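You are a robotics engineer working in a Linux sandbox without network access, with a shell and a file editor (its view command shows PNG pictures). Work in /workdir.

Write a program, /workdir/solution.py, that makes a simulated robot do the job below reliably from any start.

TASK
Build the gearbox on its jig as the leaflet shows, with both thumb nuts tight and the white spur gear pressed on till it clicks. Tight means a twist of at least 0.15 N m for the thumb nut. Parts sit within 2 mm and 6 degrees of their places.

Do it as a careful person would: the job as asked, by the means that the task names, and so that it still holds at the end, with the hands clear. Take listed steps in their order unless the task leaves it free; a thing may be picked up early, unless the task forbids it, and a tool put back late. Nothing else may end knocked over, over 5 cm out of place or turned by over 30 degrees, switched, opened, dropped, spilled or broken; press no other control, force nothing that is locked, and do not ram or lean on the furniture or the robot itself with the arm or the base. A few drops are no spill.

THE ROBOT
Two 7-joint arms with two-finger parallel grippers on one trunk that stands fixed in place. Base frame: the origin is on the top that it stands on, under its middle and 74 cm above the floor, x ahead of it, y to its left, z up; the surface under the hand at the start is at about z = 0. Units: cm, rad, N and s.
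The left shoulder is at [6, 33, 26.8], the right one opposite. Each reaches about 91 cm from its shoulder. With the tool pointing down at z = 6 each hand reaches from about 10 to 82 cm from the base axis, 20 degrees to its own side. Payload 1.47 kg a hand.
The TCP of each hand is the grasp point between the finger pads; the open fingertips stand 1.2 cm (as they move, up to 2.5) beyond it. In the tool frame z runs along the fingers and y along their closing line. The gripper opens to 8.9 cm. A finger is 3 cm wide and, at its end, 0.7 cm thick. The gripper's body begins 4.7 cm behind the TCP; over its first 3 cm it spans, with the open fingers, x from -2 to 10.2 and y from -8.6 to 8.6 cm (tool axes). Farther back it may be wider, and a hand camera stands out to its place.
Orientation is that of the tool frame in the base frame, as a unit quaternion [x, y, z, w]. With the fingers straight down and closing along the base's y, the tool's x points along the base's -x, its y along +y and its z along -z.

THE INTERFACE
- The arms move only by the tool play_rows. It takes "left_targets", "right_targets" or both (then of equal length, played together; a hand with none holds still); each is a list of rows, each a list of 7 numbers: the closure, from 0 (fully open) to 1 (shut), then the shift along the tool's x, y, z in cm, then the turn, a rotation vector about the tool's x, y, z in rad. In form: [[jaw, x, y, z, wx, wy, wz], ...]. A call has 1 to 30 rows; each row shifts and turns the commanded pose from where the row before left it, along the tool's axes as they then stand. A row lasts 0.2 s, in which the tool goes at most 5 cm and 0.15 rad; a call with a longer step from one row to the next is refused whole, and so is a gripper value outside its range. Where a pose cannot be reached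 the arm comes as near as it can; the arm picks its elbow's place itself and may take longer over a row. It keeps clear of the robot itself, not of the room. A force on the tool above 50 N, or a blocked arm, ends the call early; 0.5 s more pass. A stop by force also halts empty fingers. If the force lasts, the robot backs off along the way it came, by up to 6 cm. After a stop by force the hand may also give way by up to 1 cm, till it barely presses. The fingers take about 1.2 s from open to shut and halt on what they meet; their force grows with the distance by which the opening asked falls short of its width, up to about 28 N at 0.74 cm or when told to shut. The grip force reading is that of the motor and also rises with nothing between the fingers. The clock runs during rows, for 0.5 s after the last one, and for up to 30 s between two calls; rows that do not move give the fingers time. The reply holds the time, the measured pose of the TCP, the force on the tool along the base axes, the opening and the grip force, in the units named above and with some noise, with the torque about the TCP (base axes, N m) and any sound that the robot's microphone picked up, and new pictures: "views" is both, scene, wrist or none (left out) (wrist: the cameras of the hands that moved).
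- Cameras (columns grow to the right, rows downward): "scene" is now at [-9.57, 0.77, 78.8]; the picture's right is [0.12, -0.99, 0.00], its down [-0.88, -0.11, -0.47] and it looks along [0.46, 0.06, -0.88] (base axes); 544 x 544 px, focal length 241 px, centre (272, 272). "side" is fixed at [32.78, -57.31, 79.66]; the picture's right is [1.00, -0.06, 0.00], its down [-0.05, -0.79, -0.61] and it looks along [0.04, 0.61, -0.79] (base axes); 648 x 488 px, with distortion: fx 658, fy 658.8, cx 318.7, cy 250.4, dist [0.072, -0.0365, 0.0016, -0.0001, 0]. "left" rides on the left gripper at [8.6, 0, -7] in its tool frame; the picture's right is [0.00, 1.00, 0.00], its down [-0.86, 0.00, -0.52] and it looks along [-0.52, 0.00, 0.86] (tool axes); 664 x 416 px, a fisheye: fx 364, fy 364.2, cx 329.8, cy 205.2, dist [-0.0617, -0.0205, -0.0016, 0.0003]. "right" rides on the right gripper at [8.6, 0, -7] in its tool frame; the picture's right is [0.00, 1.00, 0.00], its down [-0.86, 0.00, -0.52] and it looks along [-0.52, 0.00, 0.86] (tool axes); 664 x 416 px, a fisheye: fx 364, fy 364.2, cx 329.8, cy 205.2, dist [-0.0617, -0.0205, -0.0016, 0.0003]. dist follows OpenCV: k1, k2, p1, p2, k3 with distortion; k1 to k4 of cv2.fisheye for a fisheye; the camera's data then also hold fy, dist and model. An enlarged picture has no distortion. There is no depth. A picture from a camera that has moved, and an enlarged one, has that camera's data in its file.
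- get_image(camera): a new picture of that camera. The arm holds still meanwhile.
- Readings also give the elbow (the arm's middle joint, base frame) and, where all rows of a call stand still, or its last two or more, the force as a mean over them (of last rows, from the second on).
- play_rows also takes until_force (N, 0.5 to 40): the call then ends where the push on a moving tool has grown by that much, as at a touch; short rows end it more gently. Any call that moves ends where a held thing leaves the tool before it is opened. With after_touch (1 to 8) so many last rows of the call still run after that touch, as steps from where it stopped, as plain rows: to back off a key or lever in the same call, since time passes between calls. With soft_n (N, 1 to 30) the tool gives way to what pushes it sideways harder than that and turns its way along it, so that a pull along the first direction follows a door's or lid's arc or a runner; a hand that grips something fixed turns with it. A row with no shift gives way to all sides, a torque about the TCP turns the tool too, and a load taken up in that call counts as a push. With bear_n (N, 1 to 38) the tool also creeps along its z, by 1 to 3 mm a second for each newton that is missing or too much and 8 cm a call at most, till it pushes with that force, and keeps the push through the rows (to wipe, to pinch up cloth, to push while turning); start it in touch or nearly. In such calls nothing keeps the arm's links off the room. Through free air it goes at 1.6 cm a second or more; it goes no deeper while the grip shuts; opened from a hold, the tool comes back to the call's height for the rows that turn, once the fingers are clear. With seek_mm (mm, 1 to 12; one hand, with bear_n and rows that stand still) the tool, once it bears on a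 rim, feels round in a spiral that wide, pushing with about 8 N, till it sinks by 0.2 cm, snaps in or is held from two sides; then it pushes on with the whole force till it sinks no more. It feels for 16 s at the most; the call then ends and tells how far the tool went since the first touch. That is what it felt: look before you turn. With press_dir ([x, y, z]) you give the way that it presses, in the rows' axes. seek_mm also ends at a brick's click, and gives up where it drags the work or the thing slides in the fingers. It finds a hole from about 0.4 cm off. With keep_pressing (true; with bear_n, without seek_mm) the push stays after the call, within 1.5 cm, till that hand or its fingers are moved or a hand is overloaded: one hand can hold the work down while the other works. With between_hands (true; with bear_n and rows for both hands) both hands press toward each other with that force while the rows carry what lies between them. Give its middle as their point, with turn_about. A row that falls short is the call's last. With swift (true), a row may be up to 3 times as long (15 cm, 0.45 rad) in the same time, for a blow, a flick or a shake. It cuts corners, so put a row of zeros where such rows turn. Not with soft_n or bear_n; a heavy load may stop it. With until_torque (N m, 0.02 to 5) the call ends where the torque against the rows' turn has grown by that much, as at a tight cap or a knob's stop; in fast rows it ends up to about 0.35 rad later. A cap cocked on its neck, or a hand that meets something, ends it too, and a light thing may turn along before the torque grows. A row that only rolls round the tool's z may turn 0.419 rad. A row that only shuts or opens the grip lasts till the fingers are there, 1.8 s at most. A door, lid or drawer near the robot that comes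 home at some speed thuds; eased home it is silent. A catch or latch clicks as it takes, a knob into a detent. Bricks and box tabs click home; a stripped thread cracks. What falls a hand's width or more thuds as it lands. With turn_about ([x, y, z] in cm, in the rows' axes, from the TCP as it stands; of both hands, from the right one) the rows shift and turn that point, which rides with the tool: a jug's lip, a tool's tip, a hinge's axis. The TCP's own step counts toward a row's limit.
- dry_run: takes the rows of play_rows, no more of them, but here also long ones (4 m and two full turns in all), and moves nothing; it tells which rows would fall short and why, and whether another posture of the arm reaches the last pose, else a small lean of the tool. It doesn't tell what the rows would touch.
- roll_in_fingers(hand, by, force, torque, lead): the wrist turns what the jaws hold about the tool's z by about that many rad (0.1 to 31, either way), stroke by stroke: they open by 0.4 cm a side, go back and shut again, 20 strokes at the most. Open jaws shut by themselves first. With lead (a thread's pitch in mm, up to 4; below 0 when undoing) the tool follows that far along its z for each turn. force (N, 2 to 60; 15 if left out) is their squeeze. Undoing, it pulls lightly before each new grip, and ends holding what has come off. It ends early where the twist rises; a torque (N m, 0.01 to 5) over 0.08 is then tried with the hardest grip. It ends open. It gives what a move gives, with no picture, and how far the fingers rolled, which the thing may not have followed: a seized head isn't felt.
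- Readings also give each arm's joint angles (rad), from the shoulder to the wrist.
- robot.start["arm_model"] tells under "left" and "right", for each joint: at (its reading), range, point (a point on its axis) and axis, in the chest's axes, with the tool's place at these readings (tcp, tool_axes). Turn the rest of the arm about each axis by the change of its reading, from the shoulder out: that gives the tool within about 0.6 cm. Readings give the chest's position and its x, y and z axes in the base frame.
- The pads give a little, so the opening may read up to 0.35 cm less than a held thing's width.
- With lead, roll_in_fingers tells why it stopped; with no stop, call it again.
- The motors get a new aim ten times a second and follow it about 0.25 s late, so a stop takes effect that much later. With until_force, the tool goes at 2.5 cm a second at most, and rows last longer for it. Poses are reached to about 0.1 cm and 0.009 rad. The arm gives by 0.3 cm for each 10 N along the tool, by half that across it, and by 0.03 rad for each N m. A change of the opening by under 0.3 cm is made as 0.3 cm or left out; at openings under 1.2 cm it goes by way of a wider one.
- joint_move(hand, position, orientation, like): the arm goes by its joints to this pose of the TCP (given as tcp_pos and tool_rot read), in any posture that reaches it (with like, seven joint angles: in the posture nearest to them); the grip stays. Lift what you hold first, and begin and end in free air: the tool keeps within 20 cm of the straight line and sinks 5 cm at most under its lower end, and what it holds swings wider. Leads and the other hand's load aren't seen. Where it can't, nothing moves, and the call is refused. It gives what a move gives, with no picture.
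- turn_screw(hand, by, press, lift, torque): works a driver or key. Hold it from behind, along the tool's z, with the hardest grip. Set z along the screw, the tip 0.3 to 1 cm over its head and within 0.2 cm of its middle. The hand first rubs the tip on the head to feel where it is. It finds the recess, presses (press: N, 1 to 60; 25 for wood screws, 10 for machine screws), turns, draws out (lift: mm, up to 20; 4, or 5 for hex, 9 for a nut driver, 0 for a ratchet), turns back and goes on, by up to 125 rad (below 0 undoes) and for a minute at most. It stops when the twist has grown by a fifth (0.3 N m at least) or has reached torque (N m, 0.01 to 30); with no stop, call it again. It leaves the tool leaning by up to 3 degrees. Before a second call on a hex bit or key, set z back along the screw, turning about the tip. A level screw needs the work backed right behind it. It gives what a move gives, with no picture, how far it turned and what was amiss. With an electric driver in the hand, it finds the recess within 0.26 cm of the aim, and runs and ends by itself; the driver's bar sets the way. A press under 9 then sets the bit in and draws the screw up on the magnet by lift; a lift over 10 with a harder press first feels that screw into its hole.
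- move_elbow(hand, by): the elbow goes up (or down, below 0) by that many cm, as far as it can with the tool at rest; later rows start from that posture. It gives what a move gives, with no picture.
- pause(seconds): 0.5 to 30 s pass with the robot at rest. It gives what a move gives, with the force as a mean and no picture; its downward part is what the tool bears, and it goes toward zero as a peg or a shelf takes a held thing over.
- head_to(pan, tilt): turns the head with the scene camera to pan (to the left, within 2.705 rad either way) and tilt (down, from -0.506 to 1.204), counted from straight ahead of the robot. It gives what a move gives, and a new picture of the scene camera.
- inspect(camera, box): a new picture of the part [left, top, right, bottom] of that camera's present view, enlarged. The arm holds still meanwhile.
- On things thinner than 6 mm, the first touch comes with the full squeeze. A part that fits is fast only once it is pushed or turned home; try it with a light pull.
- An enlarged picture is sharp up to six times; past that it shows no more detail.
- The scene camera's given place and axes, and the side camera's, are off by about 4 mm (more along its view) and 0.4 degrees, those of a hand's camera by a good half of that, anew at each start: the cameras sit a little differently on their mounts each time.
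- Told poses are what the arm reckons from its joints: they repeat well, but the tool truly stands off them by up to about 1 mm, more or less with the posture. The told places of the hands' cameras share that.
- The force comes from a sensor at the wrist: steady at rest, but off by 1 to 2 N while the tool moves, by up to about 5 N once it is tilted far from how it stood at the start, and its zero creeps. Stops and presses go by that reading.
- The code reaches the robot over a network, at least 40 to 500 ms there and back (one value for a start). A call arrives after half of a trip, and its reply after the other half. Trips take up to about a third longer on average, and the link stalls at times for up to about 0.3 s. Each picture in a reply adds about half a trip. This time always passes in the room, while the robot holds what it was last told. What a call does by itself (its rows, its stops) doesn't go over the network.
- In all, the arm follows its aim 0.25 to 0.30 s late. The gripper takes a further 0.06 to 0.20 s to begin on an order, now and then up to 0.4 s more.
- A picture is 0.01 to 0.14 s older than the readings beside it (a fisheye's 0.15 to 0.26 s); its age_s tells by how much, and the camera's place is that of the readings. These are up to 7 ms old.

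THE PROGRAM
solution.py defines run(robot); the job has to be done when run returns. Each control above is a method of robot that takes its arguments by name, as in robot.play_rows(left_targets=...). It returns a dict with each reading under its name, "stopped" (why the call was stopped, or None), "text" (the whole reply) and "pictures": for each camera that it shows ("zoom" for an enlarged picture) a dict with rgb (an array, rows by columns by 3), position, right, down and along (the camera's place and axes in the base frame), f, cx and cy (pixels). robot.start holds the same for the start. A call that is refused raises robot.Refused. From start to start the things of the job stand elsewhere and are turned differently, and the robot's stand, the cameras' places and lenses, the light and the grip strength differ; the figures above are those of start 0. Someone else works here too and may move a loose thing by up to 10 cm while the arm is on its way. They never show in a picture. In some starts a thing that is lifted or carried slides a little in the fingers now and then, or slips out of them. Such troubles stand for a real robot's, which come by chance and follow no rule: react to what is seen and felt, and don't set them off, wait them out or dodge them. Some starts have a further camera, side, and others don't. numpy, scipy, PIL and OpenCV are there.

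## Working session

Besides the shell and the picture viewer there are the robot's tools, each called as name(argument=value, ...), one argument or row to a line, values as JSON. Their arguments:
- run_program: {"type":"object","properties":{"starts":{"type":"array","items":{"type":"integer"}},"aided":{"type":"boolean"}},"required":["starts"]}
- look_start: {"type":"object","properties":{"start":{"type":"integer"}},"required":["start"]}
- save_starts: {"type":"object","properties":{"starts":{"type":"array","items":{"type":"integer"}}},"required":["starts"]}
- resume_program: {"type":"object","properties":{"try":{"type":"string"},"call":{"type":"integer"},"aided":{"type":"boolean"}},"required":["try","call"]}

Start 0 reads:
time: 0.0
left_tcp_pos: [38.79, 25.27, 30.11]
left_tool_rot: [-0.002, 1.0, 0.0, 0.001]
left_contact_force: [0.0, 0.0, 0.0]
left_ft_torque: [0.0, 0.0, 0.0]
left_grip_width: 8.88
left_finger_force: 0.0
left_joint angles: [1.4, -0.831, -0.812, 2.251, -0.567, 1.539, -2.337]
left_elbow: [6.49, 52.6, 49.2]
right_tcp_pos: [44.65, -12.07, 27.93]
right_tool_rot: [0.0, 1.0, 0.0, 0.0]
right_contact_force: [0.0, 0.0, 0.0]
right_ft_torque: [0.0, 0.0, 0.0]
right_grip_width: 8.88
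right_finger_force: 0.0
right_joint angles: [0.724, -0.131, -0.215, 2.033, -0.03, 1.237, -2.621]
right_elbow: [7.7, -33.0, 56.5]
chest position: [0.0, -0.02, 26.8]
chest axes: [[1.0, 0.0004, 0.0], [-0.0004, 1.0, 0.0], [0.0, 0.0, 1.0]]
head pan, tilt: [0.12, 1.084]
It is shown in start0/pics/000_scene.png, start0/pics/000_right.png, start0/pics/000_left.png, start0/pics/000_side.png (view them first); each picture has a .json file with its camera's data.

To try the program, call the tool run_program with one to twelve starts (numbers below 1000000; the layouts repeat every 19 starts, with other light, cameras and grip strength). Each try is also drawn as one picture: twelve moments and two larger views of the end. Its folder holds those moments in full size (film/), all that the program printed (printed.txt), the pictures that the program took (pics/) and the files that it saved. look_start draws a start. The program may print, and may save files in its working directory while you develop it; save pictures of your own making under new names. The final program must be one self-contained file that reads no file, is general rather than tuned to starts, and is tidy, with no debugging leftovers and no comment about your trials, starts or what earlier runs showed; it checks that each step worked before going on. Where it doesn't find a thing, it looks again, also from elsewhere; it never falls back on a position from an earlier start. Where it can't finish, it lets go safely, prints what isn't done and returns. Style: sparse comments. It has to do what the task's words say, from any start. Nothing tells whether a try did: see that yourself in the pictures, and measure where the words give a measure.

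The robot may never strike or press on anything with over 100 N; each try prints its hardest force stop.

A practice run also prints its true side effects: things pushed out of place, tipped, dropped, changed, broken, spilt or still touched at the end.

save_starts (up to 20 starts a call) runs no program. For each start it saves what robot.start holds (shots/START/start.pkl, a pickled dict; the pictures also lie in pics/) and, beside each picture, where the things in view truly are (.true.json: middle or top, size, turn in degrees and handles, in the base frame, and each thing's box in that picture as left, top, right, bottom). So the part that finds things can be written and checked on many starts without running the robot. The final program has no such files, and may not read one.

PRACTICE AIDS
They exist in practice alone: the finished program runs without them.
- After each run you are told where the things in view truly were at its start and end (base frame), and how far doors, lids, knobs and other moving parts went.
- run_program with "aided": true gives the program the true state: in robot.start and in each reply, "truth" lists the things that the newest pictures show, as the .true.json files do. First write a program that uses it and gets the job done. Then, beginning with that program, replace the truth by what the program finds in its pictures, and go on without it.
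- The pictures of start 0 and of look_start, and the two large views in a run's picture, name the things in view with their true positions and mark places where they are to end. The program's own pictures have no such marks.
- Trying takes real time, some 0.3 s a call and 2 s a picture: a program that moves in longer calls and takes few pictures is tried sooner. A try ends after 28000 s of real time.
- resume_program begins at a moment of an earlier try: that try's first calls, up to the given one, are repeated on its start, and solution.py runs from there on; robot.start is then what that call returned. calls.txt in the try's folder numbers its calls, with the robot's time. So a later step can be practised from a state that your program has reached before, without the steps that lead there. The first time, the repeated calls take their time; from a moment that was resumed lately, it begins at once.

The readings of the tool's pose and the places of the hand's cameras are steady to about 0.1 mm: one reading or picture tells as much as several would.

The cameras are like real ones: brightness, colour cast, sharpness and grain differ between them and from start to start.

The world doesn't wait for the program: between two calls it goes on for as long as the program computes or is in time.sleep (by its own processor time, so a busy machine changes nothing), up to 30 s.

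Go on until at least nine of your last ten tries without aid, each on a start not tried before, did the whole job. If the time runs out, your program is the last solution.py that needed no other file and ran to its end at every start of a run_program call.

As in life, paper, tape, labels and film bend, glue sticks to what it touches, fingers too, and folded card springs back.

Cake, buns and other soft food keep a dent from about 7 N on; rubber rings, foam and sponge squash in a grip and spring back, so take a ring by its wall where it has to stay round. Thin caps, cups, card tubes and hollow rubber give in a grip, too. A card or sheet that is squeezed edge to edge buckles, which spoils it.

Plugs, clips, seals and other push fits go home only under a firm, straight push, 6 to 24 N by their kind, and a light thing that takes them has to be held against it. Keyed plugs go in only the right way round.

```bash
cd /workdir; ls -laR . | head -50; cat start0/pics/*.json; nproc; free -g; python3 -c "import cv2, scipy, numpy, sys; print(cv2.__version__, scipy.__version__, numpy.__version__, sys.version)"
```

```text
.:
total 16
drwxr-xr-x  4 agent agent 4096 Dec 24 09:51 .
drwxr-xr-x 22 root  root  4096 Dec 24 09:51 ..
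drwxr-xr-x  2 agent agent 4096 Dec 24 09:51 pics
drwxr-xr-x  3 agent agent 4096 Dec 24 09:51 start0

./pics:
total 8
drwxr-xr-x 2 agent agent 4096 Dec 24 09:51 .
drwxr-xr-x 4 agent agent 4096 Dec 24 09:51 ..

./start0:
total 12
drwxr-xr-x 3 agent agent 4096 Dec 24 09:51 .
drwxr-xr-x 4 agent agent 4096 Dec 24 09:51 ..
drwxr-xr-x 2 agent agent 4096 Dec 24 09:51 pics

./start0/pics:
total 1608
drwxr-xr-x 2 agent agent   4096 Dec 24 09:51 .
drwxr-xr-x 3 agent agent   4096 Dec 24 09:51 ..
-rw-r--r-- 1 agent agent    270 Jan  1  1970 000_left.json
-rw-r--r-- 1 agent agent 377186 Jan  1  1970 000_left.png
-rw-r--r-- 1 agent agent    271 Jan  1  1970 000_right.json
-rw-r--r-- 1 agent agent 392743 Jan  1  1970 000_right.png
-rw-r--r-- 1 agent agent    190 Jan  1  1970 000_scene.json
-rw-r--r-- 1 agent agent 393131 Jan  1  1970 000_scene.png
-rw-r--r-- 1 agent agent    272 Jan  1  1970 000_side.json
-rw-r--r-- 1 agent agent 451703 Jan  1  1970 000_side.png
{"position": [30.18, 25.23, 37.06], "right": [-0.0033, 1.0, 0.0004], "down": [0.8549, 0.0026, 0.5188], "along": [0.5188, 0.0021, -0.8549], "f": 364.0, "cx": 329.8, "cy": 205.2, "fy": 364.2, "dist": [-0.0617, -0.0205, -0.0016, 0.0003], "model": "fisheye", "age_s": 0.198}{"position": [36.14, -12.17, 34.98], "right": [-0.0006, 1.0, 0.0002], "down": [0.8564, 0.0004, 0.5164], "along": [0.5164, 0.0004, -0.8564], "f": 364.0, "cx": 329.8, "cy": 205.2, "fy": 364.2, "dist": [-0.0617, -0.0205, -0.0016, 0.0003], "model": "fisheye", "age_s": 0.174}{"position": [-9.57, 0.77, 78.8], "right": [0.12, -0.9928, 0.0], "down": [-0.8775, -0.106, -0.4678], "along": [0.4644, 0.0561, -0.8839], "f": 240.7, "cx": 272.0, "cy": 272.0, "age_s": 0.118}{"position": [32.78, -57.31, 79.66], "right": [0.9983, -0.059, 0.0], "down": [-0.0468, -0.7914, -0.6096], "along":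 [0.036, 0.6085, -0.7927], "f": 658.0, "cx": 318.7, "cy": 250.4, "fy": 658.8, "dist": [0.072, -0.0365, 0.0016, -0.0001, 0], "model": "radial", "age_s": 0.114}2
               total        used        free      shared  buff/cache   available
Mem:               3           0           3           0           0           3
Swap:              0           0           0
4.12.0 1.16.1 2.3.5 3.13.15 (main, Aug  5 2026, 12:25:43) [GCC 15.3.0]
```

View /workdir/start0/pics/000_scene.png

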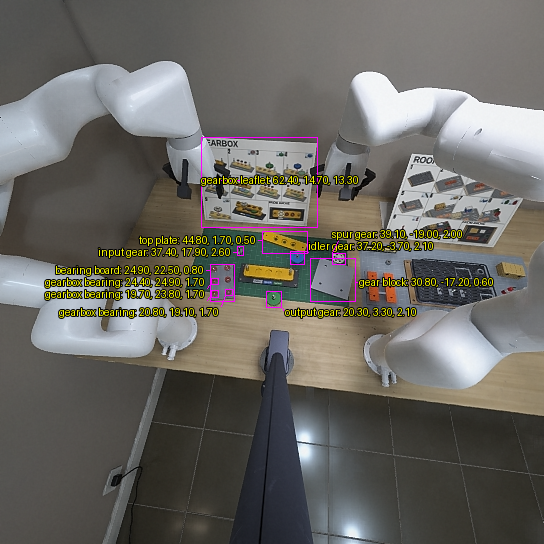

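View /workdir/start0/pics/000_right.png

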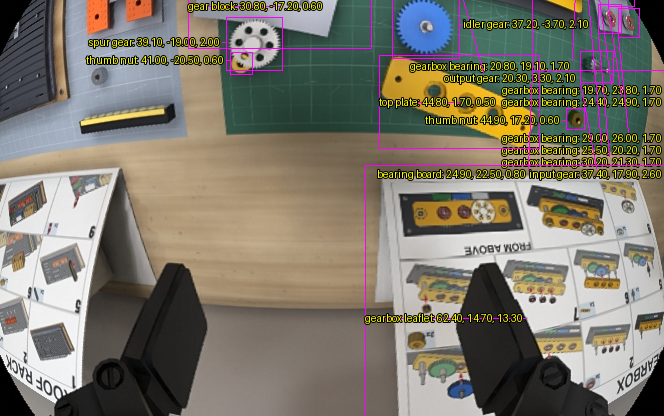

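View /workdir/start0/pics/000_left.png

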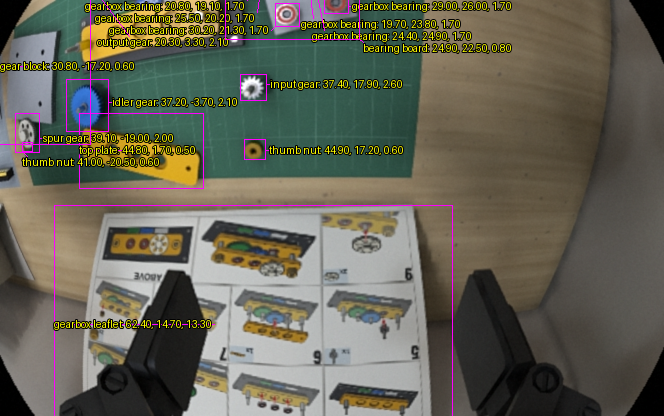

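View /workdir/start0/pics/000_side.png

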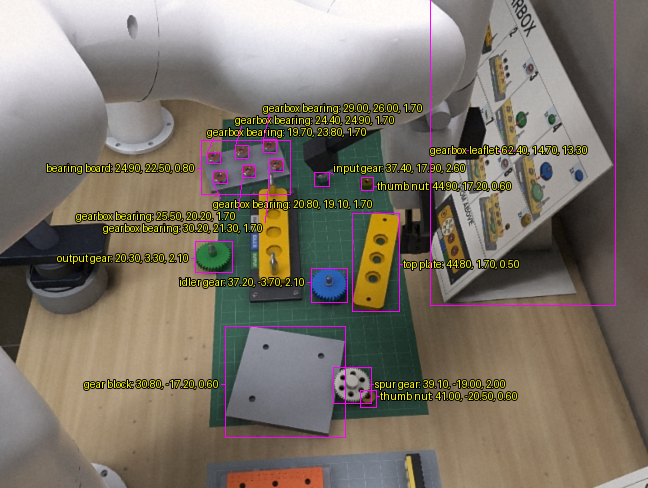

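save_starts(
  starts=[0,1,2,3,4,5,6,7,8,9,10,11,12,13,14,15,16,17,18],
)

```text
shots/0: start.pkl, pics/000_scene.true.json, pics/000_right.true.json, pics/000_left.true.json, pics/000_side.true.json
shots/1: start.pkl, pics/000_scene.true.json, pics/000_right.true.json, pics/000_left.true.json, pics/000_side.true.json
shots/2: start.pkl, pics/000_scene.true.json, pics/000_right.true.json, pics/000_left.true.json, pics/000_side.true.json
shots/3: start.pkl, pics/000_scene.true.json, pics/000_right.true.json, pics/000_left.true.json, pics/000_side.true.json
shots/4: start.pkl, pics/000_scene.true.json, pics/000_right.true.json, pics/000_left.true.json, pics/000_side.true.json
shots/5: start.pkl, pics/000_scene.true.json, pics/000_right.true.json, pics/000_left.true.json, pics/000_side.true.json
shots/6: start.pkl, pics/000_scene.true.json, pics/000_right.true.json, pics/000_left.true.json, pics/000_side.true.json
shots/7: start.pkl, pics/000_scene.true.json, pics/000_right.true.json, pics/000_left.true.json, pics/000_side.true.json
shots/8: start.pkl, pics/000_scene.true.json, pics/000_right.true.json, pics/000_left.true.json, pics/000_side.true.json
shots/9: start.pkl, pics/000_scene.true.json, pics/000_right.true.json, pics/000_left.true.json, pics/000_side.true.json
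shots/10: start.pkl, pics/000_scene.true.json, pics/000_right.true.json, pics/000_left.true.json, pics/000_side.true.json
shots/11: start.pkl, pics/000_scene.true.json, pics/000_right.true.json, pics/000_left.true.json, pics/000_side.true.json
shots/12: start.pkl, pics/000_scene.true.json, pics/000_right.true.json, pics/000_left.true.json, pics/000_side.true.json
shots/13: start.pkl, pics/000_scene.true.json, pics/000_right.true.json, pics/000_left.true.json, pics/000_side.true.json
shots/14: start.pkl, pics/000_scene.true.json, pics/000_right.true.json, pics/000_left.true.json, pics/000_side.true.json
shots/15: start.pkl, pics/000_scene.true.json, pics/000_right.true.json, pics/000_left.true.json, pics/000_side.true.json
shots/16: start.pkl, pics/000_scene.true.json, pics/000_right.true.json, pics/000_left.true.json, pics/000_side.true.json
shots/17: start.pkl, pics/000_scene.true.json, pics/000_right.true.json, pics/000_left.true.json, pics/000_side.true.json
shots/18: start.pkl, pics/000_scene.true.json, pics/000_right.true.json, pics/000_left.true.json, pics/000_side.true.json
```

```bash
cd /workdir; ls shots/0 shots/0/pics; cat shots/0/pics/000_scene.true.json; echo; python3 -c "
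import pickle, json
s=pickle.load(open('shots/0/start.pkl','rb'))
for k,v in s.items():
    if k=='pictures':
        for n,p in v.items(): print(n,{a:(b.shape if a=='rgb' else b) for a,b in p.items()})
    else: print(k, repr(v))
"
```

```text
shots/0:
pics
start.pkl

shots/0/pics:
000_left.json
000_left.png
000_left.true.json
000_right.json
000_right.png
000_right.true.json
000_scene.json
000_scene.png
000_scene.true.json
000_side.json
000_side.png
000_side.true.json
{"time_s": 0.0, "things": [{"name": "gearbox bearing", "centre": [19.7, 23.8, 1.7], "size": [2.2, 2.2, 0.7], "yaw": -77.0, "tilt": 0, "foot_top_z": [1.3, 2.0], "box": [211, 290, 218, 297]}, {"name": "gearbox bearing", "centre": [24.4, 24.9, 1.7], "size": [2.2, 2.2, 0.7], "yaw": -77.0, "tilt": 0, "foot_top_z": [1.3, 2.0], "box": [211, 278, 218, 284]}, {"name": "gearbox bearing", "centre": [29.0, 26.0, 1.7], "size": [2.2, 2.2, 0.7], "yaw": -77.0, "tilt": 0, "foot_top_z": [1.3, 2.0]}, {"name": "gearbox bearing", "centre": [20.8, 19.1, 1.7], "size": [2.2, 2.2, 0.7], "yaw": -77.0, "tilt": 0, "foot_top_z": [1.3, 2.0], "box": [225, 289, 232, 295]}, {"name": "gearbox bearing", "centre": [25.5, 20.2, 1.7], "size": [2.2, 2.2, 0.7], "yaw": -77.0, "tilt": 0, "foot_top_z": [1.3, 2.0]}, {"name": "gearbox bearing", "centre": [30.2, 21.3, 1.7], "size": [2.2, 2.2, 0.7], "yaw": -77.0, "tilt": 0, "foot_top_z": [1.3, 2.0]}, {"name": "output gear", "centre": [20.3, 3.3, 2.1], "size": [5.3, 5.4, 4.2], "yaw": -2.0, "tilt": 0, "foot_top_z": [0.0, 4.2], "box": [266, 291, 281, 307]}, {"name": "idler gear", "centre": [37.2, -3.7, 2.1], "size": [5.3, 5.4, 4.2], "yaw": 74.0, "tilt": 0, "foot_top_z": [0.0, 4.2], "box": [290, 251, 304, 264]}, {"name": "input gear", "centre": [37.4, 17.9, 2.6], "size": [2.4, 2.3, 5.2], "yaw": -68.0, "tilt":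 0, "foot_top_z": [0.0, 5.2], "box": [237, 246, 243, 255]}, {"name": "top plate", "centre": [44.8, 1.7, 0.5], "size": [17.6, 4.4, 0.9], "yaw": -106.0, "tilt": 0, "foot_top_z": [0.0, 0.9], "box": [262, 231, 307, 253]}, {"name": "thumb nut", "centre": [44.9, 17.2, 0.6], "size": [2.0, 2.0, 1.2], "yaw": -42.0, "tilt": 0, "foot_top_z": [0.0, 1.2]}, {"name": "thumb nut", "centre": [41.0, -20.5, 0.6], "size": [2.0, 2.0, 1.2], "yaw": -2.0, "tilt": 0, "foot_top_z": [0.0, 1.2]}, {"name": "spur gear", "centre": [39.1, -19.0, 2.0], "size": [4.7, 4.7, 1.6], "yaw": 19.0, "tilt": 0, "foot_top_z": [1.2, 2.8], "box": [332, 253, 345, 264]}, {"name": "gear block", "centre": [30.8, -17.2, 0.6], "size": [13.2, 13.2, 1.2], "yaw": -104.0, "tilt": 0, "foot_top_z": [0.0, 1.2], "box": [310, 258, 355, 301]}, {"name": "bearing board", "centre": [24.9, 22.5, 0.8], "size": [8.4, 13.4, 1.6], "yaw": -77.0, "tilt": 0, "foot_top_z": [0.0, 1.7], "box": [210, 264, 234, 301]}, {"name": "gearbox leaflet", "centre": [62.4, 14.7, 13.3], "size": [42.0, 19.3, 26.5], "yaw": -88.0, "tilt": 0, "foot_top_z": [0.0, 26.5], "box": [201, 137, 317, 227]}]}
stopped None
text 'time: 0.0\nleft_tcp_pos: [38.79, 25.27, 30.11]\nleft_tool_rot: [-0.002, 1.0, 0.0, 0.001]\nleft_contact_force: [0.0, 0.0, 0.0]\nleft_ft_torque: [0.0, 0.0, 0.0]\nleft_grip_width: 8.88\nleft_finger_force: 0.0\nleft_joint angles: [1.4, -0.831, -0.812, 2.251, -0.567, 1.539, -2.337]\nleft_elbow: [6.49, 52.6, 49.2]\nright_tcp_pos: [44.65, -12.07, 27.93]\nright_tool_rot: [0.0, 1.0, 0.0, 0.0]\nright_contact_force: [0.0, 0.0, 0.0]\nright_ft_torque: [0.0, 0.0, 0.0]\nright_grip_width: 8.88\nright_finger_force: 0.0\nright_joint angles: [0.724, -0.131, -0.215, 2.033, -0.03, 1.237, -2.621]\nright_elbow: [7.7, -33.0, 56.5]\nchest position: [0.0, -0.02, 26.8]\nchest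 axes: [[1.0, 0.0004, 0.0], [-0.0004, 1.0, 0.0], [0.0, 0.0, 1.0]]\nhead pan, tilt: [0.12, 1.084]'
time 0.0
left_tcp_pos [38.79, 25.27, 30.11]
left_tool_rot [-0.002, 1.0, 0.0, 0.001]
left_contact_force [0.0, 0.0, 0.0]
left_ft_torque [0.0, 0.0, 0.0]
left_grip_width 8.88
left_finger_force 0.0
left_joint angles [1.4, -0.831, -0.812, 2.251, -0.567, 1.539, -2.337]
left_elbow [6.49, 52.6, 49.2]
right_tcp_pos [44.65, -12.07, 27.93]
right_tool_rot [0.0, 1.0, 0.0, 0.0]
right_contact_force [0.0, 0.0, 0.0]
right_ft_torque [0.0, 0.0, 0.0]
right_grip_width 8.88
right_finger_force 0.0
right_joint angles [0.724, -0.131, -0.215, 2.033, -0.03, 1.237, -2.621]
right_elbow [7.7, -33.0, 56.5]
chest position [0.0, -0.02, 26.8]
chest axes [[1.0, 0.0004, 0.0], [-0.0004, 1.0, 0.0], [0.0, 0.0, 1.0]]
head pan, tilt [0.12, 1.084]
scene {'position': array([-9.57,  0.77, 78.8 ]), 'right': array([ 0.12  , -0.9928,  0.    ]), 'down': array([-0.8775, -0.106 , -0.4678]), 'along': array([ 0.4644,  0.0561, -0.8839]), 'f': 240.7, 'cx': 272.0, 'cy': 272.0, 'age_s': 0.118, 'rgb': (544, 544, 3)}
right {'position': array([ 36.14, -12.17,  34.98]), 'right': array([-6.e-04,  1.e+00,  2.e-04]), 'down': array([8.564e-01, 4.000e-04, 5.164e-01]), 'along': array([ 5.164e-01,  4.000e-04, -8.564e-01]), 'f': 364.0, 'cx': 329.8, 'cy': 205.2, 'fy': 364.2, 'dist': array([-0.0617, -0.0205, -0.0016,  0.0003]), 'model': 'fisheye', 'age_s': 0.174, 'rgb': (416, 664, 3)}
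left {'position': array([30.18, 25.23, 37.06]), 'right': array([-3.3e-03,  1.0e+00,  4.0e-04]), 'down': array([0.8549, 0.0026, 0.5188]), 'along': array([ 0.5188,  0.0021, -0.8549]), 'f': 364.0, 'cx': 329.8, 'cy': 205.2, 'fy': 364.2, 'dist': array([-0.0617, -0.0205, -0.0016,  0.0003]), 'model': 'fisheye', 'age_s': 0.198, 'rgb': (416, 664, 3)}
side {'position': array([ 32.78, -57.31,  79.66]), 'right': array([ 0.9983, -0.059 ,  0.    ]), 'down': array([-0.0468, -0.7914, -0.6096]), 'along': array([ 0.036 ,  0.6085, -0.7927]), 'f': 658.0, 'cx': 318.7, 'cy': 250.4, 'fy': 658.8, 'dist': array([ 0.072 , -0.0365,  0.0016, -0.0001,  0.    ]), 'model': 'radial', 'age_s': 0.114, 'rgb': (488, 648, 3)}
arm_model {'left': {'at': [1.40045, -0.83008, -0.81123, 2.2506, -0.56671, 1.54025, -2.33752], 'range': [[-3.05433, 3.05433], [-2.02458, 2.05949], [-3.05433, 3.05433], [-0.05236, 3.15905], [-3.05433, 3.05433], [-1.65806, 3.10669], [-3.05433, 3.05433]], 'point': [[6.0, 33.0, 0.0], [6.0, 33.0, 0.0], [2.33, 54.31, 19.78], [6.5, 52.55, 22.45], [33.44, 30.72, 27.99], [33.44, 30.72, 27.99], [38.75, 25.26, 18.3]], 'axis': [[0.0, 0.0, -1.0], [0.9855, 0.1696, 0.0], [0.1251, -0.7272, -0.6749], [0.5956, 0.5991, -0.5351], [-0.6957, 0.7177, 0.0291], [0.7181, 0.696, 0.0018], [-0.0023, -0.0002, 1.0]], 'slides': [False, False, False, False, False, False, False], 'tcp': [38.78, 25.27, 3.32], 'tool_axes': [[-1.0, -0.003, -0.0023], [-0.003, 1.0, 0.0002], [0.0023, 0.0002, -1.0]]}, 'right': {'at': [0.72361, -0.13107, -0.21502, 2.03278, -0.02967, 1.23744, -2.62183], 'range': [[-3.05433, 3.05433], [-2.02458, 2.05949], [-3.05433, 3.05433], [-0.05236, 3.15905], [-3.05433, 3.05433], [-1.65806, 3.10669], [-3.05433, 3.05433]], 'point': [[6.0, -33.0, 0.0], [6.0, -33.0, 0.0], [3.13, -35.53, 29.05], [7.68, -33.01, 29.72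], [38.08, -15.86, 25.82], [38.08, -15.86, 25.82], [44.67, -12.09, 16.12]], 'axis': [[0.0, 0.0, 1.0], [-0.6621, 0.7494, 0.0], [-0.0979, -0.0865, 0.9914], [-0.4884, 0.8722, 0.0279], [0.8199, 0.4695, -0.3276], [-0.497, 0.8678, -0.0001], [-0.0004, -0.0003, -1.0]], 'slides': [False, False, False, False, False, False, False], 'tcp': [44.67, -12.09, 1.14], 'tool_axes': [[-1.0, -0.0004, 0.0004], [-0.0004, 1.0, -0.0003], [-0.0004, -0.0003, -1.0]]}}
```

```bash
cd /workdir; python3 -c "
import json,glob
for i in range(19):
    d={}
    for c in ['scene','side','left','right']:
        try: t=json.load(open(f'shots/{i}/pics/000_{c}.true.json'))
        except Exception as e: print('no',c); continue
        t = t if isinstance(t,list) else t.get('things',t)
        for o in t:
            d[json.dumps({k:v for k,v in o.items() if k!='box'})]=1
    print(i)
    if i<2:
      for k in sorted(d): print('  ',k)
"
```

```text
0
   {"name": "bearing board", "centre": [24.9, 22.5, 0.8], "size": [8.4, 13.4, 1.6], "yaw": -77.0, "tilt": 0, "foot_top_z": [0.0, 1.7]}
   {"name": "gear block", "centre": [30.8, -17.2, 0.6], "size": [13.2, 13.2, 1.2], "yaw": -104.0, "tilt": 0, "foot_top_z": [0.0, 1.2]}
   {"name": "gearbox bearing", "centre": [19.7, 23.8, 1.7], "size": [2.2, 2.2, 0.7], "yaw": -77.0, "tilt": 0, "foot_top_z": [1.3, 2.0]}
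   {"name": "gearbox bearing", "centre": [20.8, 19.1, 1.7], "size": [2.2, 2.2, 0.7], "yaw": -77.0, "tilt": 0, "foot_top_z": [1.3, 2.0]}
   {"name": "gearbox bearing", "centre": [24.4, 24.9, 1.7], "size": [2.2, 2.2, 0.7], "yaw": -77.0, "tilt": 0, "foot_top_z": [1.3, 2.0]}
   {"name": "gearbox bearing", "centre": [25.5, 20.2, 1.7], "size": [2.2, 2.2, 0.7], "yaw": -77.0, "tilt": 0, "foot_top_z": [1.3, 2.0]}
   {"name": "gearbox bearing", "centre": [29.0, 26.0, 1.7], "size": [2.2, 2.2, 0.7], "yaw": -77.0, "tilt": 0, "foot_top_z": [1.3, 2.0]}
   {"name": "gearbox bearing", "centre": [30.2, 21.3, 1.7], "size": [2.2, 2.2, 0.7], "yaw": -77.0, "tilt": 0, "foot_top_z": [1.3, 2.0]}
   {"name": "gearbox leaflet", "centre": [62.4, 14.7, 13.3], "size": [42.0, 19.3, 26.5], "yaw": -88.0, "tilt": 0, "foot_top_z": [0.0, 26.5]}
   {"name": "idler gear", "centre": [37.2, -3.7, 2.1], "size": [5.3, 5.4, 4.2], "yaw": 74.0, "tilt": 0, "foot_top_z": [0.0, 4.2]}
   {"name": "input gear", "centre": [37.4, 17.9, 2.6], "size": [2.4, 2.3, 5.2], "yaw": -68.0, "tilt": 0, "foot_top_z": [0.0, 5.2]}
   {"name": "output gear", "centre": [20.3, 3.3, 2.1], "size": [5.3, 5.4, 4.2], "yaw": -2.0, "tilt": 0, "foot_top_z": [0.0, 4.2]}
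   {"name": "spur gear", "centre": [39.1, -19.0, 2.0], "size": [4.7, 4.7, 1.6], "yaw": 19.0, "tilt": 0, "foot_top_z": [1.2, 2.8]}
   {"name": "thumb nut", "centre": [41.0, -20.5, 0.6], "size": [2.0, 2.0, 1.2], "yaw": -2.0, "tilt": 0, "foot_top_z": [0.0, 1.2]}
   {"name": "thumb nut", "centre": [44.9, 17.2, 0.6], "size": [2.0, 2.0, 1.2], "yaw": -42.0, "tilt": 0, "foot_top_z": [0.0, 1.2]}
   {"name": "top plate", "centre": [44.8, 1.7, 0.5], "size": [17.6, 4.4, 0.9], "yaw": -106.0, "tilt": 0, "foot_top_z": [0.0, 0.9]}
1
   {"name": "clamp nut", "centre": [35.0, -13.0, 0.6], "size": [2.0, 2.0, 1.2], "yaw": -90.0, "tilt": 0, "foot_top_z": [0.0, 1.2]}
   {"name": "gearbox bearing", "centre": [21.6, 53.5, 1.7], "size": [2.2, 2.2, 0.7], "yaw": -98.0, "tilt": 0, "foot_top_z": [1.3, 2.0]}
   {"name": "gearbox bearing", "centre": [22.3, 58.3, 1.7], "size": [2.2, 2.2, 0.7], "yaw": -98.0, "tilt": 0, "foot_top_z": [1.3, 2.0]}
   {"name": "gearbox bearing", "centre": [26.4, 52.9, 1.7], "size": [2.2, 2.2, 0.7], "yaw": -98.0, "tilt": 0, "foot_top_z": [1.3, 2.0]}
   {"name": "gearbox bearing", "centre": [27.0, 57.7, 1.7], "size": [2.2, 2.2, 0.7], "yaw": -98.0, "tilt": 0, "foot_top_z": [1.3, 2.0]}
   {"name": "gearbox bearing", "centre": [31.1, 52.3, 1.7], "size": [2.2, 2.2, 0.7], "yaw": -98.0, "tilt": 0, "foot_top_z": [1.3, 2.0]}
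   {"name": "gearbox bearing", "centre": [31.8, 57.0, 1.7], "size": [2.2, 2.2, 0.7], "yaw": -98.0, "tilt": 0, "foot_top_z": [1.3, 2.0]}
   {"name": "idler gear", "centre": [12.0, 18.0, 1.8], "size": [5.3, 5.4, 4.2], "yaw": 57.0, "tilt": 37, "foot_top_z": [-1.7, 5.4]}
   {"name": "input gear", "centre": [49.2, 11.4, 2.6], "size": [2.4, 2.3, 5.2], "yaw": -5.0, "tilt": 0, "foot_top_z": [0.0, 5.2]}
   {"name": "light bar", "centre": [40.5, -10.0, 1.1], "size": [1.6, 12.8, 2.1], "yaw": 0.0, "tilt": 0, "foot_top_z": [0.0, 2.1]}
   {"name": "output gear", "centre": [34.9, 36.3, 2.1], "size": [5.3, 5.4, 4.2], "yaw": -29.0, "tilt": 0, "foot_top_z": [0.0, 4.2]}
   {"name": "sand board", "centre": [24.0, -6.1, 1.7], "size": [11.2, 3.2, 0.6], "yaw": 0.0, "tilt": 0, "foot_top_z": [1.4, 2.0]}
   {"name": "spur gear", "centre": [32.8, 25.1, 0.8], "size": [4.7, 4.7, 1.6], "yaw": -43.0, "tilt": 0, "foot_top_z": [0.0, 1.6]}
   {"name": "thumb nut", "centre": [15.1, 30.6, 0.6], "size": [2.0, 2.0, 1.2], "yaw": 32.0, "tilt": 0, "foot_top_z": [0.0, 1.2]}
   {"name": "thumb nut", "centre": [37.7, 12.0, 0.6], "size": [2.0, 2.0, 1.2], "yaw": -33.0, "tilt": 0, "foot_top_z": [0.0, 1.2]}
   {"name": "top plate", "centre": [7.6, 55.7, 0.5], "size": [17.6, 4.4, 0.9], "yaw": -67.0, "tilt": 0, "foot_top_z": [0.0, 0.9]}
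2
3
4
5
6
7
8
9
10
11
12
13
14
15
16
17
18
```

```bash
cd /workdir; mkdir -p tools view; cat > tools/starts.py <<'E'
import json,glob,pickle
def truth(i):
    d={}
    for c in ['scene','side','left','right']:
        try: t=json.load(open(f'/workdir/shots/{i}/pics/000_{c}.true.json'))
        except Exception as e: continue
        for o in t['things']:
            d[json.dumps({k:v for k,v in o.items() if k!='box'})]=1
    return [json.loads(k) for k in sorted(d)]
def start(i): return pickle.load(open(f'/workdir/shots/{i}/start.pkl','rb'))
E
python3 -c "
import sys; sys.path.insert(0,'tools')
from starts import *
for i in range(19):
    s=start(i)
    print('==',i,s['left_tcp_pos'],s['right_tcp_pos'],s['head pan, tilt'],s['chest position'],list(s['pictures']), s['pictures']['scene']['position'], s['pictures']['scene']['f'],s['pictures']['left']['f'], s['pictures']['left']['rgb'].shape)
    for o in truth(i):
        if 'gearbox bearing'==o['name']: continue
        print('   ',o['name'],o['centre'],o['yaw'],o['tilt'],o['foot_top_z'], o['size'] if o['name'] not in ('idler gear','input gear','output gear','spur gear','thumb nut','top plate') else '')
"
```

```text
== 0 [38.79, 25.27, 30.11] [44.65, -12.07, 27.93] [0.12, 1.084] [0.0, -0.02, 26.8] ['scene', 'right', 'left', 'side'] [-9.57  0.77 78.8 ] 240.7 364.0 (416, 664, 3)
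    bearing board [24.9, 22.5, 0.8] -77.0 0 [0.0, 1.7] [8.4, 13.4, 1.6]
    gear block [30.8, -17.2, 0.6] -104.0 0 [0.0, 1.2] [13.2, 13.2, 1.2]
    gearbox leaflet [62.4, 14.7, 13.3] -88.0 0 [0.0, 26.5] [42.0, 19.3, 26.5]
    idler gear [37.2, -3.7, 2.1] 74.0 0 [0.0, 4.2] 
    input gear [37.4, 17.9, 2.6] -68.0 0 [0.0, 5.2] 
    output gear [20.3, 3.3, 2.1] -2.0 0 [0.0, 4.2] 
    spur gear [39.1, -19.0, 2.0] 19.0 0 [1.2, 2.8] 
    thumb nut [41.0, -20.5, 0.6] -2.0 0 [0.0, 1.2] 
    thumb nut [44.9, 17.2, 0.6] -42.0 0 [0.0, 1.2] 
    top plate [44.8, 1.7, 0.5] -106.0 0 [0.0, 0.9] 
== 1 [6.8, 72.98, 36.94] [39.08, 2.3, 36.09] [0.665, 1.091] [-0.01, -0.01, 26.81] ['scene', 'right', 'left', 'side'] [-10.94   3.97  78.76] 243.2 364.0 (416, 664, 3)
    clamp nut [35.0, -13.0, 0.6] -90.0 0 [0.0, 1.2] [2.0, 2.0, 1.2]
    idler gear [12.0, 18.0, 1.8] 57.0 37 [-1.7, 5.4] 
    input gear [49.2, 11.4, 2.6] -5.0 0 [0.0, 5.2] 
    light bar [40.5, -10.0, 1.1] 0.0 0 [0.0, 2.1] [1.6, 12.8, 2.1]
    output gear [34.9, 36.3, 2.1] -29.0 0 [0.0, 4.2] 
    sand board [24.0, -6.1, 1.7] 0.0 0 [1.4, 2.0] [11.2, 3.2, 0.6]
    spur gear [32.8, 25.1, 0.8] -43.0 0 [0.0, 1.6] 
    thumb nut [15.1, 30.6, 0.6] 32.0 0 [0.0, 1.2] 
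    thumb nut [37.7, 12.0, 0.6] -33.0 0 [0.0, 1.2] 
    top plate [7.6, 55.7, 0.5] -67.0 0 [0.0, 0.9] 
== 2 [6.75, 73.08, 35.64] [45.99, 4.98, 26.86] [0.611, 1.07] [0.01, 0.0, 26.81] ['scene', 'right', 'left', 'side'] [-10.62   3.77  78.89] 225.9 364.0 (416, 664, 3)
    clamp nut [40.0, -8.0, 0.6] -90.0 0 [0.0, 1.2] [2.0, 2.0, 1.2]
    idler gear [9.8, 13.9, 2.1] -168.0 0 [0.0, 4.2] 
    input gear [23.2, 43.2, 2.6] 135.0 0 [0.0, 5.2] 
    light bar [45.5, -5.0, 1.1] 0.0 0 [0.0, 2.1] [1.6, 12.8, 2.1]
    output gear [47.1, 16.8, 2.1] -119.0 0 [0.0, 4.2] 
    sand board [29.0, -1.1, 1.7] 0.0 0 [1.4, 2.0] [11.2, 3.2, 0.6]
    spur gear [24.2, 32.4, 1.3] 117.0 12 [-0.2, 2.7] 
    thumb nut [17.2, 36.3, 0.6] -160.0 0 [0.0, 1.2] 
    thumb nut [37.9, 56.0, 0.6] 163.0 0 [0.0, 1.2] 
    top plate [40.2, 35.1, 0.5] -111.0 0 [0.0, 0.9] 
== 3 [33.2, 20.81, 35.91] [38.28, -8.19, 33.8] [0.101, 1.171] [0.0, -0.0, 26.81] ['scene', 'right', 'left', 'side'] [-10.18   0.59  78.27] 241.5 364.0 (416, 664, 3)
    bearing board [20.0, 21.6, 0.8] -72.0 0 [0.0, 1.7] [8.4, 13.4, 1.6]
    gear block [15.8, -19.2, 0.6] -106.0 0 [0.0, 1.2] [13.2, 13.2, 1.2]
    gearbox leaflet [51.7, -0.3, 13.3] -87.0 0 [0.0, 26.5] [42.0, 19.3, 26.5]
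    idler gear [24.6, -3.3, 2.1] -161.0 0 [0.0, 4.2] 
    input gear [16.1, 4.5, 3.4] 6.0 0 [0.8, 6.0] 
    output gear [13.6, -5.3, 2.1] -23.0 0 [0.0, 4.2] 
    spur gear [12.0, -16.5, 2.0] 85.0 0 [1.2, 2.8] 
    thumb nut [30.9, 30.0, 0.6] 0.0 0 [0.0, 1.2] 
    thumb nut [32.6, 12.4, 0.6] -8.0 0 [0.0, 1.2] 
    top plate [33.3, -0.1, 0.5] -103.0 0 [0.0, 0.9] 
== 4 [38.84, 25.16, 28.66] [37.31, -11.87, 31.78] [-0.066, 1.136] [-0.0, 0.01, 26.79] ['scene', 'right', 'left', 'side'] [-9.9  -0.41 78.48] 260.1 364.0 (416, 664, 3)
    bearing board [13.2, 18.0, 0.8] -118.0 0 [0.0, 1.7] [8.4, 13.4, 1.6]
    gear block [26.3, -19.0, 0.6] -90.0 0 [0.0, 1.2] [13.2, 13.2, 1.2]
    gearbox leaflet [56.1, 7.6, 13.3] -84.0 0 [0.0, 26.5] [42.0, 19.3, 26.5]
    idler gear [31.2, -2.0, 1.8] -156.0 38 [-1.7, 5.4] 
    input gear [38.3, 5.1, 2.6] -159.0 0 [0.0, 5.2] 
    output gear [12.0, -17.1, 2.1] -148.0 0 [0.0, 4.2] 
    spur gear [38.0, -13.2, 0.8] -86.0 0 [0.0, 1.6] 
    thumb nut [15.4, -9.6, 0.6] -88.0 0 [0.0, 1.2] 
    thumb nut [36.7, 21.8, 0.6] 148.0 0 [0.0, 1.2] 
    top plate [35.2, 6.2, 0.5] -84.0 0 [0.0, 0.9] 
== 5 [36.17, 15.09, 34.5] [36.84, -13.2, 35.54] [-0.044, 1.063] [-0.03, 0.0, 26.81] ['scene', 'right', 'left', 'side'] [-9.38 -0.29 78.94] 280.0 364.0 (416, 664, 3)
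    bearing board [30.5, 19.3, 0.8] -55.0 0 [0.0, 1.7] [8.4, 13.4, 1.6]
    gear block [31.3, -24.0, 0.6] -90.0 0 [0.0, 1.2] [13.2, 13.2, 1.2]
    gearbox leaflet [60.9, -7.7, 13.3] -88.0 0 [0.0, 26.5] [42.0, 19.3, 26.5]
    idler gear [45.0, -22.4, 2.1] 172.0 0 [0.0, 4.2] 
    input gear [37.6, 3.7, 2.6] 176.0 0 [0.0, 5.2] 
    output gear [21.5, -13.1, 2.1] 132.0 0 [0.0, 4.2] 
    spur gear [45.3, -10.5, 1.3] 104.0 14 [-0.1, 2.8] 
    thumb nut [19.2, -0.5, 0.6] -173.0 0 [0.0, 1.2] 
    thumb nut [23.0, 7.2, 0.6] 84.0 0 [0.0, 1.2] 
    top plate [44.4, -0.2, 0.5] 81.0 0 [0.0, 0.9] 
== 6 [38.28, 26.05, 31.67] [36.69, -13.72, 34.81] [-0.119, 1.112] [-0.01, -0.0, 26.78] ['scene', 'right', 'left', 'side'] [-9.76 -0.75 78.64] 226.8 364.0 (416, 664, 3)
    gear block [29.9, -19.1, 0.6] -96.0 0 [0.0, 1.2] [13.2, 13.2, 1.2]
    gearbox leaflet [61.1, 4.9, 13.3] -90.0 0 [0.0, 26.5] [42.0, 19.3, 26.5]
    idler gear [45.9, 15.9, 2.1] 80.0 0 [0.0, 4.2] 
    input gear [37.8, -3.8, 2.6] 66.0 0 [0.0, 5.2] 
    output gear [45.9, -3.7, 2.1] 70.0 0 [0.0, 4.2] 
    sand board [29.0, -31.1, 1.7] 0.0 0 [1.4, 2.0] [11.2, 3.2, 0.6]
    spur gear [29.0, -22.8, 2.0] 12.0 0 [1.2, 2.8] 
    thumb nut [15.0, -14.3, 0.6] -136.0 0 [0.0, 1.2] 
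    thumb nut [23.4, -6.4, 0.6] 76.0 0 [0.0, 1.2] 
    top plate [36.6, 8.2, 0.5] -97.0 0 [0.0, 0.9] 
== 7 [37.49, 27.18, 33.62] [38.23, -8.47, 28.76] [0.183, 1.122] [-0.01, -0.03, 26.79] ['scene', 'right', 'left', 'side'] [-9.9   1.13 78.56] 247.2 364.0 (416, 664, 3)
    bearing board [32.5, 26.2, 0.8] -96.0 0 [0.0, 1.7] [8.4, 13.4, 1.6]
    gear block [31.3, -14.0, 0.6] -90.0 0 [0.0, 1.2] [13.2, 13.2, 1.2]
    gearbox leaflet [60.6, 3.5, 13.3] -88.0 0 [0.0, 26.5] [42.0, 19.3, 26.5]
    idler gear [17.2, -6.0, 2.1] -21.0 0 [0.0, 4.2] 
    input gear [7.2, -6.9, 2.6] -75.0 0 [0.0, 5.2] 
    output gear [45.9, -22.1, 2.1] -179.0 0 [0.0, 4.2] 
    spur gear [22.7, 3.7, 0.8] 34.0 0 [0.0, 1.6] 
    thumb nut [17.9, -20.0, 0.6] -156.0 0 [0.0, 1.2] 
    thumb nut [21.3, 9.9, 0.6] -119.0 0 [0.0, 1.2] 
    top plate [43.5, 7.0, 0.5] -85.0 0 [0.0, 0.9] 
== 8 [35.48, 16.58, 36.06] [42.13, -19.14, 30.64] [-0.15, 1.117] [0.01, 0.0, 26.81] ['scene', 'right', 'left', 'side'] [-9.82 -0.94 78.6 ] 203.4 364.0 (416, 664, 3)
    bearing board [40.1, 13.5, 0.8] -98.0 0 [0.0, 1.7] [8.4, 13.4, 1.6]
    gear block [31.3, -24.0, 0.6] -90.0 0 [0.0, 1.2] [13.2, 13.2, 1.2]
    gearbox leaflet [61.0, -6.2, 13.3] -92.0 0 [0.0, 26.5] [42.0, 19.3, 26.5]
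    idler gear [43.5, -17.2, 2.1] -82.0 0 [0.0, 4.2] 
    input gear [20.5, -31.2, 2.6] -20.0 0 [0.0, 5.2] 
    output gear [18.0, -7.7, 2.1] -52.0 0 [0.0, 4.2] 
    spur gear [34.0, -13.6, 1.4] 166.0 16 [-0.1, 3.0] 
    thumb nut [11.1, -3.7, 0.6] 75.0 0 [0.0, 1.2] 
    thumb nut [27.6, 30.6, 0.6] -76.0 0 [0.0, 1.2] 
    top plate [42.2, -3.4, 0.5] -78.0 0 [0.0, 0.9] 
== 9 [32.3, 22.11, 37.51] [45.95, -5.61, 35.24] [-0.08, 1.201] [0.01, 0.0, 26.79] ['scene', 'right', 'left', 'side'] [-10.38  -0.46  78.1 ] 262.5 364.0 (416, 664, 3)
    bearing board [25.3, 21.7, 0.8] -115.0 0 [0.0, 1.7] [8.4, 13.4, 1.6]
    gear block [26.3, -19.0, 0.6] -90.0 0 [0.0, 1.2] [13.2, 13.2, 1.2]
    gearbox leaflet [57.2, 3.7, 13.3] -89.0 0 [0.0, 26.5] [42.0, 19.3, 26.5]
    idler gear [10.2, -10.4, 2.1] 57.0 0 [0.0, 4.2] 
    input gear [31.0, -6.4, 2.6] 101.0 0 [0.0, 5.2] 
    output gear [12.3, 5.4, 2.1] -62.0 0 [0.0, 4.2] 
    spur gear [35.8, -27.5, 0.8] 6.0 0 [0.0, 1.6] 
    thumb nut [17.9, 30.9, 0.6] -175.0 0 [0.0, 1.2] 
    thumb nut [41.3, -10.5, 0.6] 61.0 0 [0.0, 1.2] 
    top plate [39.0, 5.0, 0.5] -90.0 0 [0.0, 0.9] 
== 10 [34.8, 18.0, 37.47] [37.51, -11.05, 34.11] [0.098, 1.183] [-0.01, -0.01, 26.78] ['scene', 'right', 'left', 'side'] [-10.26   0.55  78.2 ] 278.9 364.0 (416, 664, 3)
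    bearing board [32.1, 18.9, 0.8] -113.0 0 [0.0, 1.7] [8.4, 13.4, 1.6]
    gear block [26.3, -19.0, 0.6] -90.0 0 [0.0, 1.2] [13.2, 13.2, 1.2]
    gearbox leaflet [56.9, 5.5, 13.3] -88.0 0 [0.0, 26.5] [42.0, 19.3, 26.5]
    idler gear [18.5, 3.7, 2.1] 151.0 0 [0.0, 4.2] 
    input gear [42.1, -18.7, 2.6] -106.0 0 [0.0, 5.2] 
    output gear [3.7, -11.8, 2.1] -170.0 0 [0.0, 4.2] 
    spur gear [28.4, -18.0, 2.0] 38.0 0 [1.2, 2.8] 
    thumb nut [29.8, 2.9, 0.6] 144.0 0 [0.0, 1.2] 
    thumb nut [43.6, -11.5, 0.6] 179.0 0 [0.0, 1.2] 
    top plate [37.4, 1.1, 0.5] -75.0 0 [0.0, 0.9] 
== 11 [37.81, 10.15, 35.3] [35.89, -15.62, 37.54] [-0.182, 1.201] [-0.0, -0.01, 26.79] ['scene', 'right', 'left', 'side'] [-10.46  -1.02  78.1 ] 226.0 364.0 (416, 664, 3)
    bearing board [26.5, 15.8, 0.8] -118.0 0 [0.0, 1.7] [8.4, 13.4, 1.6]
    gear block [26.3, -29.0, 0.6] -90.0 0 [0.0, 1.2] [13.2, 13.2, 1.2]
    gearbox leaflet [54.8, -16.3, 13.3] -89.0 0 [0.0, 26.5] [42.0, 19.3, 26.5]
    idler gear [21.9, -21.1, 2.1] -170.0 0 [0.0, 4.2] 
    input gear [38.3, -38.4, 2.6] -2.0 0 [0.0, 5.2] 
    output gear [40.3, -13.0, 2.1] -170.0 0 [0.0, 4.2] 
    spur gear [37.9, -22.6, 0.8] 171.0 0 [0.0, 1.6] 
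    thumb nut [36.5, 4.9, 0.6] -102.0 0 [0.0, 1.2] 
    thumb nut [41.1, 4.9, 0.6] 72.0 0 [0.0, 1.2] 
    top plate [32.7, -7.8, 0.5] -87.0 0 [0.0, 0.9] 
== 12 [37.09, 12.46, 36.65] [43.62, -15.62, 27.86] [-0.068, 1.07] [-0.01, 0.0, 26.8] ['scene', 'right', 'left', 'side'] [-9.44 -0.44 78.9 ] 229.4 364.0 (416, 664, 3)
    gear block [38.9, -26.9, 0.6] -98.0 0 [0.0, 1.2] [13.2, 13.2, 1.2]
    gearbox leaflet [59.8, -1.0, 13.3] -90.0 0 [0.0, 26.5] [42.0, 19.3, 26.5]
    idler gear [48.0, -32.6, 1.8] -87.0 38 [-1.9, 5.5] 
    input gear [17.0, -0.1, 2.6] -109.0 0 [0.0, 5.2] 
    output gear [31.6, -22.2, 2.1] -147.0 20 [-1.1, 5.4] 
    sand board [29.0, -41.1, 1.7] 0.0 0 [1.4, 2.0] [11.2, 3.2, 0.6]
    spur gear [35.6, -8.9, 1.4] -149.0 14 [-0.2, 3.0] 
    thumb nut [42.9, 9.5, 0.6] 102.0 0 [0.0, 1.2] 
    thumb nut [47.0, -6.6, 0.6] -146.0 0 [0.0, 1.2] 
    top plate [39.6, -7.2, 0.5] 82.0 0 [0.0, 0.9] 
== 13 [35.47, 16.6, 34.0] [42.35, -18.65, 30.97] [0.038, 1.016] [0.0, -0.0, 26.79] ['scene', 'right', 'left', 'side'] [-9.08  0.26 79.26] 218.3 364.0 (416, 664, 3)
    bearing board [27.0, 18.2, 0.8] -89.0 0 [0.0, 1.7] [8.4, 13.4, 1.6]
    gear block [27.1, -24.2, 0.6] -92.0 0 [0.0, 1.2] [13.2, 13.2, 1.2]
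    gearbox leaflet [62.0, 3.2, 13.3] -87.0 0 [0.0, 26.5] [42.0, 19.3, 26.5]
    idler gear [22.4, -9.2, 1.8] -179.0 38 [-1.5, 5.1] 
    input gear [42.9, -0.3, 2.3] 10.0 36 [-0.7, 5.3] 
    output gear [35.0, -6.0, 2.1] -60.0 19 [-1.1, 5.3] 
    spur gear [35.0, -18.6, 1.6] 148.0 22 [-0.3, 3.6] 
    thumb nut [36.6, 1.9, 0.6] -160.0 0 [0.0, 1.2] 
    thumb nut [45.4, 15.9, 0.6] 160.0 0 [0.0, 1.2] 
    top plate [43.4, -1.4, 0.5] -86.0 0 [0.0, 0.9] 
== 14 [35.79, 15.94, 37.42] [42.8, -17.71, 28.11] [-0.061, 1.176] [0.01, 0.02, 26.8] ['scene', 'right', 'left', 'side'] [-10.15  -0.36  78.13] 253.2 364.0 (416, 664, 3)
    gear block [31.3, -24.0, 0.6] -90.0 0 [0.0, 1.2] [13.2, 13.2, 1.2]
    gearbox leaflet [60.0, -10.8, 13.3] -93.0 0 [0.0, 26.5] [42.0, 19.3, 26.5]
    idler gear [21.8, 3.3, 2.1] 75.0 0 [0.0, 4.2] 
    input gear [9.2, -10.8, 2.6] -98.0 0 [0.0, 5.2] 
    output gear [34.6, -2.6, 2.1] 175.0 0 [0.0, 4.2] 
    sand board [29.0, -41.1, 1.7] 0.0 0 [1.4, 2.0] [11.2, 3.2, 0.6]
    spur gear [19.1, -33.0, 0.8] -112.0 0 [0.0, 1.6] 
    thumb nut [33.2, 28.2, 0.6] -78.0 0 [0.0, 1.2] 
    thumb nut [45.1, 8.9, 0.6] 59.0 0 [0.0, 1.2] 
    top plate [40.5, -4.0, 0.5] -87.0 0 [0.0, 0.9] 
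== 15 [38.79, 25.21, 29.94] [38.63, -7.05, 31.72] [0.105, 1.051] [-0.01, 0.0, 26.79] ['scene', 'right', 'left', 'side'] [-9.33  0.7  79.03] 219.5 364.0 (416, 664, 3)
    bearing board [36.6, 28.5, 0.8] -125.0 0 [0.0, 1.7] [8.4, 13.4, 1.6]
    gear block [35.4, -16.4, 0.6] -60.0 0 [0.0, 1.2] [13.2, 13.2, 1.2]
    gearbox leaflet [60.3, 9.2, 13.3] -93.0 0 [0.0, 26.5] [42.0, 19.3, 26.5]
    idler gear [21.7, 0.7, 2.1] -74.0 0 [0.0, 4.2] 
    input gear [36.6, 12.4, 2.6] 36.0 0 [0.0, 5.2] 
    output gear [8.6, -18.1, 2.1] 75.0 0 [0.0, 4.2] 
    spur gear [45.6, -17.9, 1.5] -41.0 19 [-0.2, 3.3] 
    thumb nut [22.2, 10.4, 0.6] -6.0 0 [0.0, 1.2] 
    thumb nut [46.5, 12.6, 0.6] 14.0 0 [0.0, 1.2] 
    top plate [39.5, 3.3, 0.5] -84.0 0 [0.0, 0.9] 
== 16 [37.84, 10.14, 36.8] [41.89, -25.48, 34.81] [0.082, 1.201] [-0.01, -0.0, 26.81] ['scene', 'right', 'left', 'side'] [-10.38   0.46  78.1 ] 225.4 364.0 (416, 664, 3)
    clamp nut [30.0, -43.0, 0.6] -90.0 0 [0.0, 1.2] [2.0, 2.0, 1.2]
    gearbox leaflet [50.1, -1.6, 13.3] -88.0 0 [0.0, 26.5] [42.0, 19.3, 26.5]
    idler gear [29.7, -18.9, 2.1] -98.0 0 [0.0, 4.2] 
    input gear [7.5, 4.1, 2.6] 70.0 0 [0.0, 5.2] 
    light bar [35.5, -40.0, 1.1] 0.0 0 [0.0, 2.1] [1.6, 12.8, 2.1]
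    output gear [6.3, -21.1, 2.1] 101.0 0 [0.0, 4.2] 
    spur gear [29.9, -27.9, 0.8] 144.0 0 [0.0, 1.6] 
    thumb nut [32.5, 24.7, 0.6] 35.0 0 [0.0, 1.2] 
    thumb nut [35.7, -9.0, 0.6] -3.0 0 [0.0, 1.2] 
    top plate [31.4, 2.7, 0.5] -90.0 0 [0.0, 0.9] 
== 17 [43.71, 15.23, 27.04] [36.72, -13.73, 34.7] [-0.182, 1.131] [0.02, -0.0, 26.79] ['scene', 'right', 'left', 'side'] [-9.96 -1.11 78.51] 206.5 364.0 (416, 664, 3)
    bearing board [38.2, 19.1, 0.8] -86.0 0 [0.0, 1.7] [8.4, 13.4, 1.6]
    gear block [25.9, -25.4, 0.6] -87.0 0 [0.0, 1.2] [13.2, 13.2, 1.2]
    gearbox leaflet [59.5, -3.6, 13.3] -95.0 0 [0.0, 26.5] [42.0, 19.3, 26.5]
    idler gear [21.1, -12.9, 2.1] -151.0 0 [0.0, 4.2] 
    input gear [41.3, -23.1, 2.6] 77.0 0 [0.0, 5.2] 
    output gear [38.3, 3.9, 2.1] 71.0 0 [0.0, 4.2] 
    spur gear [18.4, -30.1, 1.6] -17.0 21 [-0.2, 3.4] 
    thumb nut [12.2, 25.9, 0.6] 101.0 0 [0.0, 1.2] 
    thumb nut [46.4, -31.1, 0.6] -125.0 0 [0.0, 1.2] 
    top plate [41.4, -7.4, 0.5] -109.0 0 [0.0, 0.9] 
== 18 [33.69, 31.72, 35.86] [46.26, -2.26, 33.96] [0.026, 1.051] [-0.02, 0.0, 26.8] ['scene', 'right', 'left', 'side'] [-9.29  0.18 79.03] 215.0 364.0 (416, 664, 3)
    bearing board [35.4, 29.8, 0.8] -75.0 0 [0.0, 1.7] [8.4, 13.4, 1.6]
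    gear block [32.5, -14.0, 0.6] -63.0 0 [0.0, 1.2] [13.2, 13.2, 1.2]
    gearbox leaflet [61.5, 7.7, 13.3] -88.0 0 [0.0, 26.5] [42.0, 19.3, 26.5]
    idler gear [12.6, 8.6, 2.1] -21.0 0 [0.0, 4.2] 
    input gear [41.6, 20.8, 2.6] -2.0 0 [0.0, 5.2] 
    output gear [34.5, 3.1, 2.1] -83.0 0 [0.0, 4.2] 
    spur gear [35.3, -10.6, 2.0] 140.0 0 [1.2, 2.8] 
    thumb nut [16.7, 28.5, 0.6] -145.0 0 [0.0, 1.2] 
    thumb nut [45.1, -22.9, 0.6] -141.0 0 [0.0, 1.2] 
    top plate [45.1, 5.8, 0.5] -100.0 0 [0.0, 0.9] 
```

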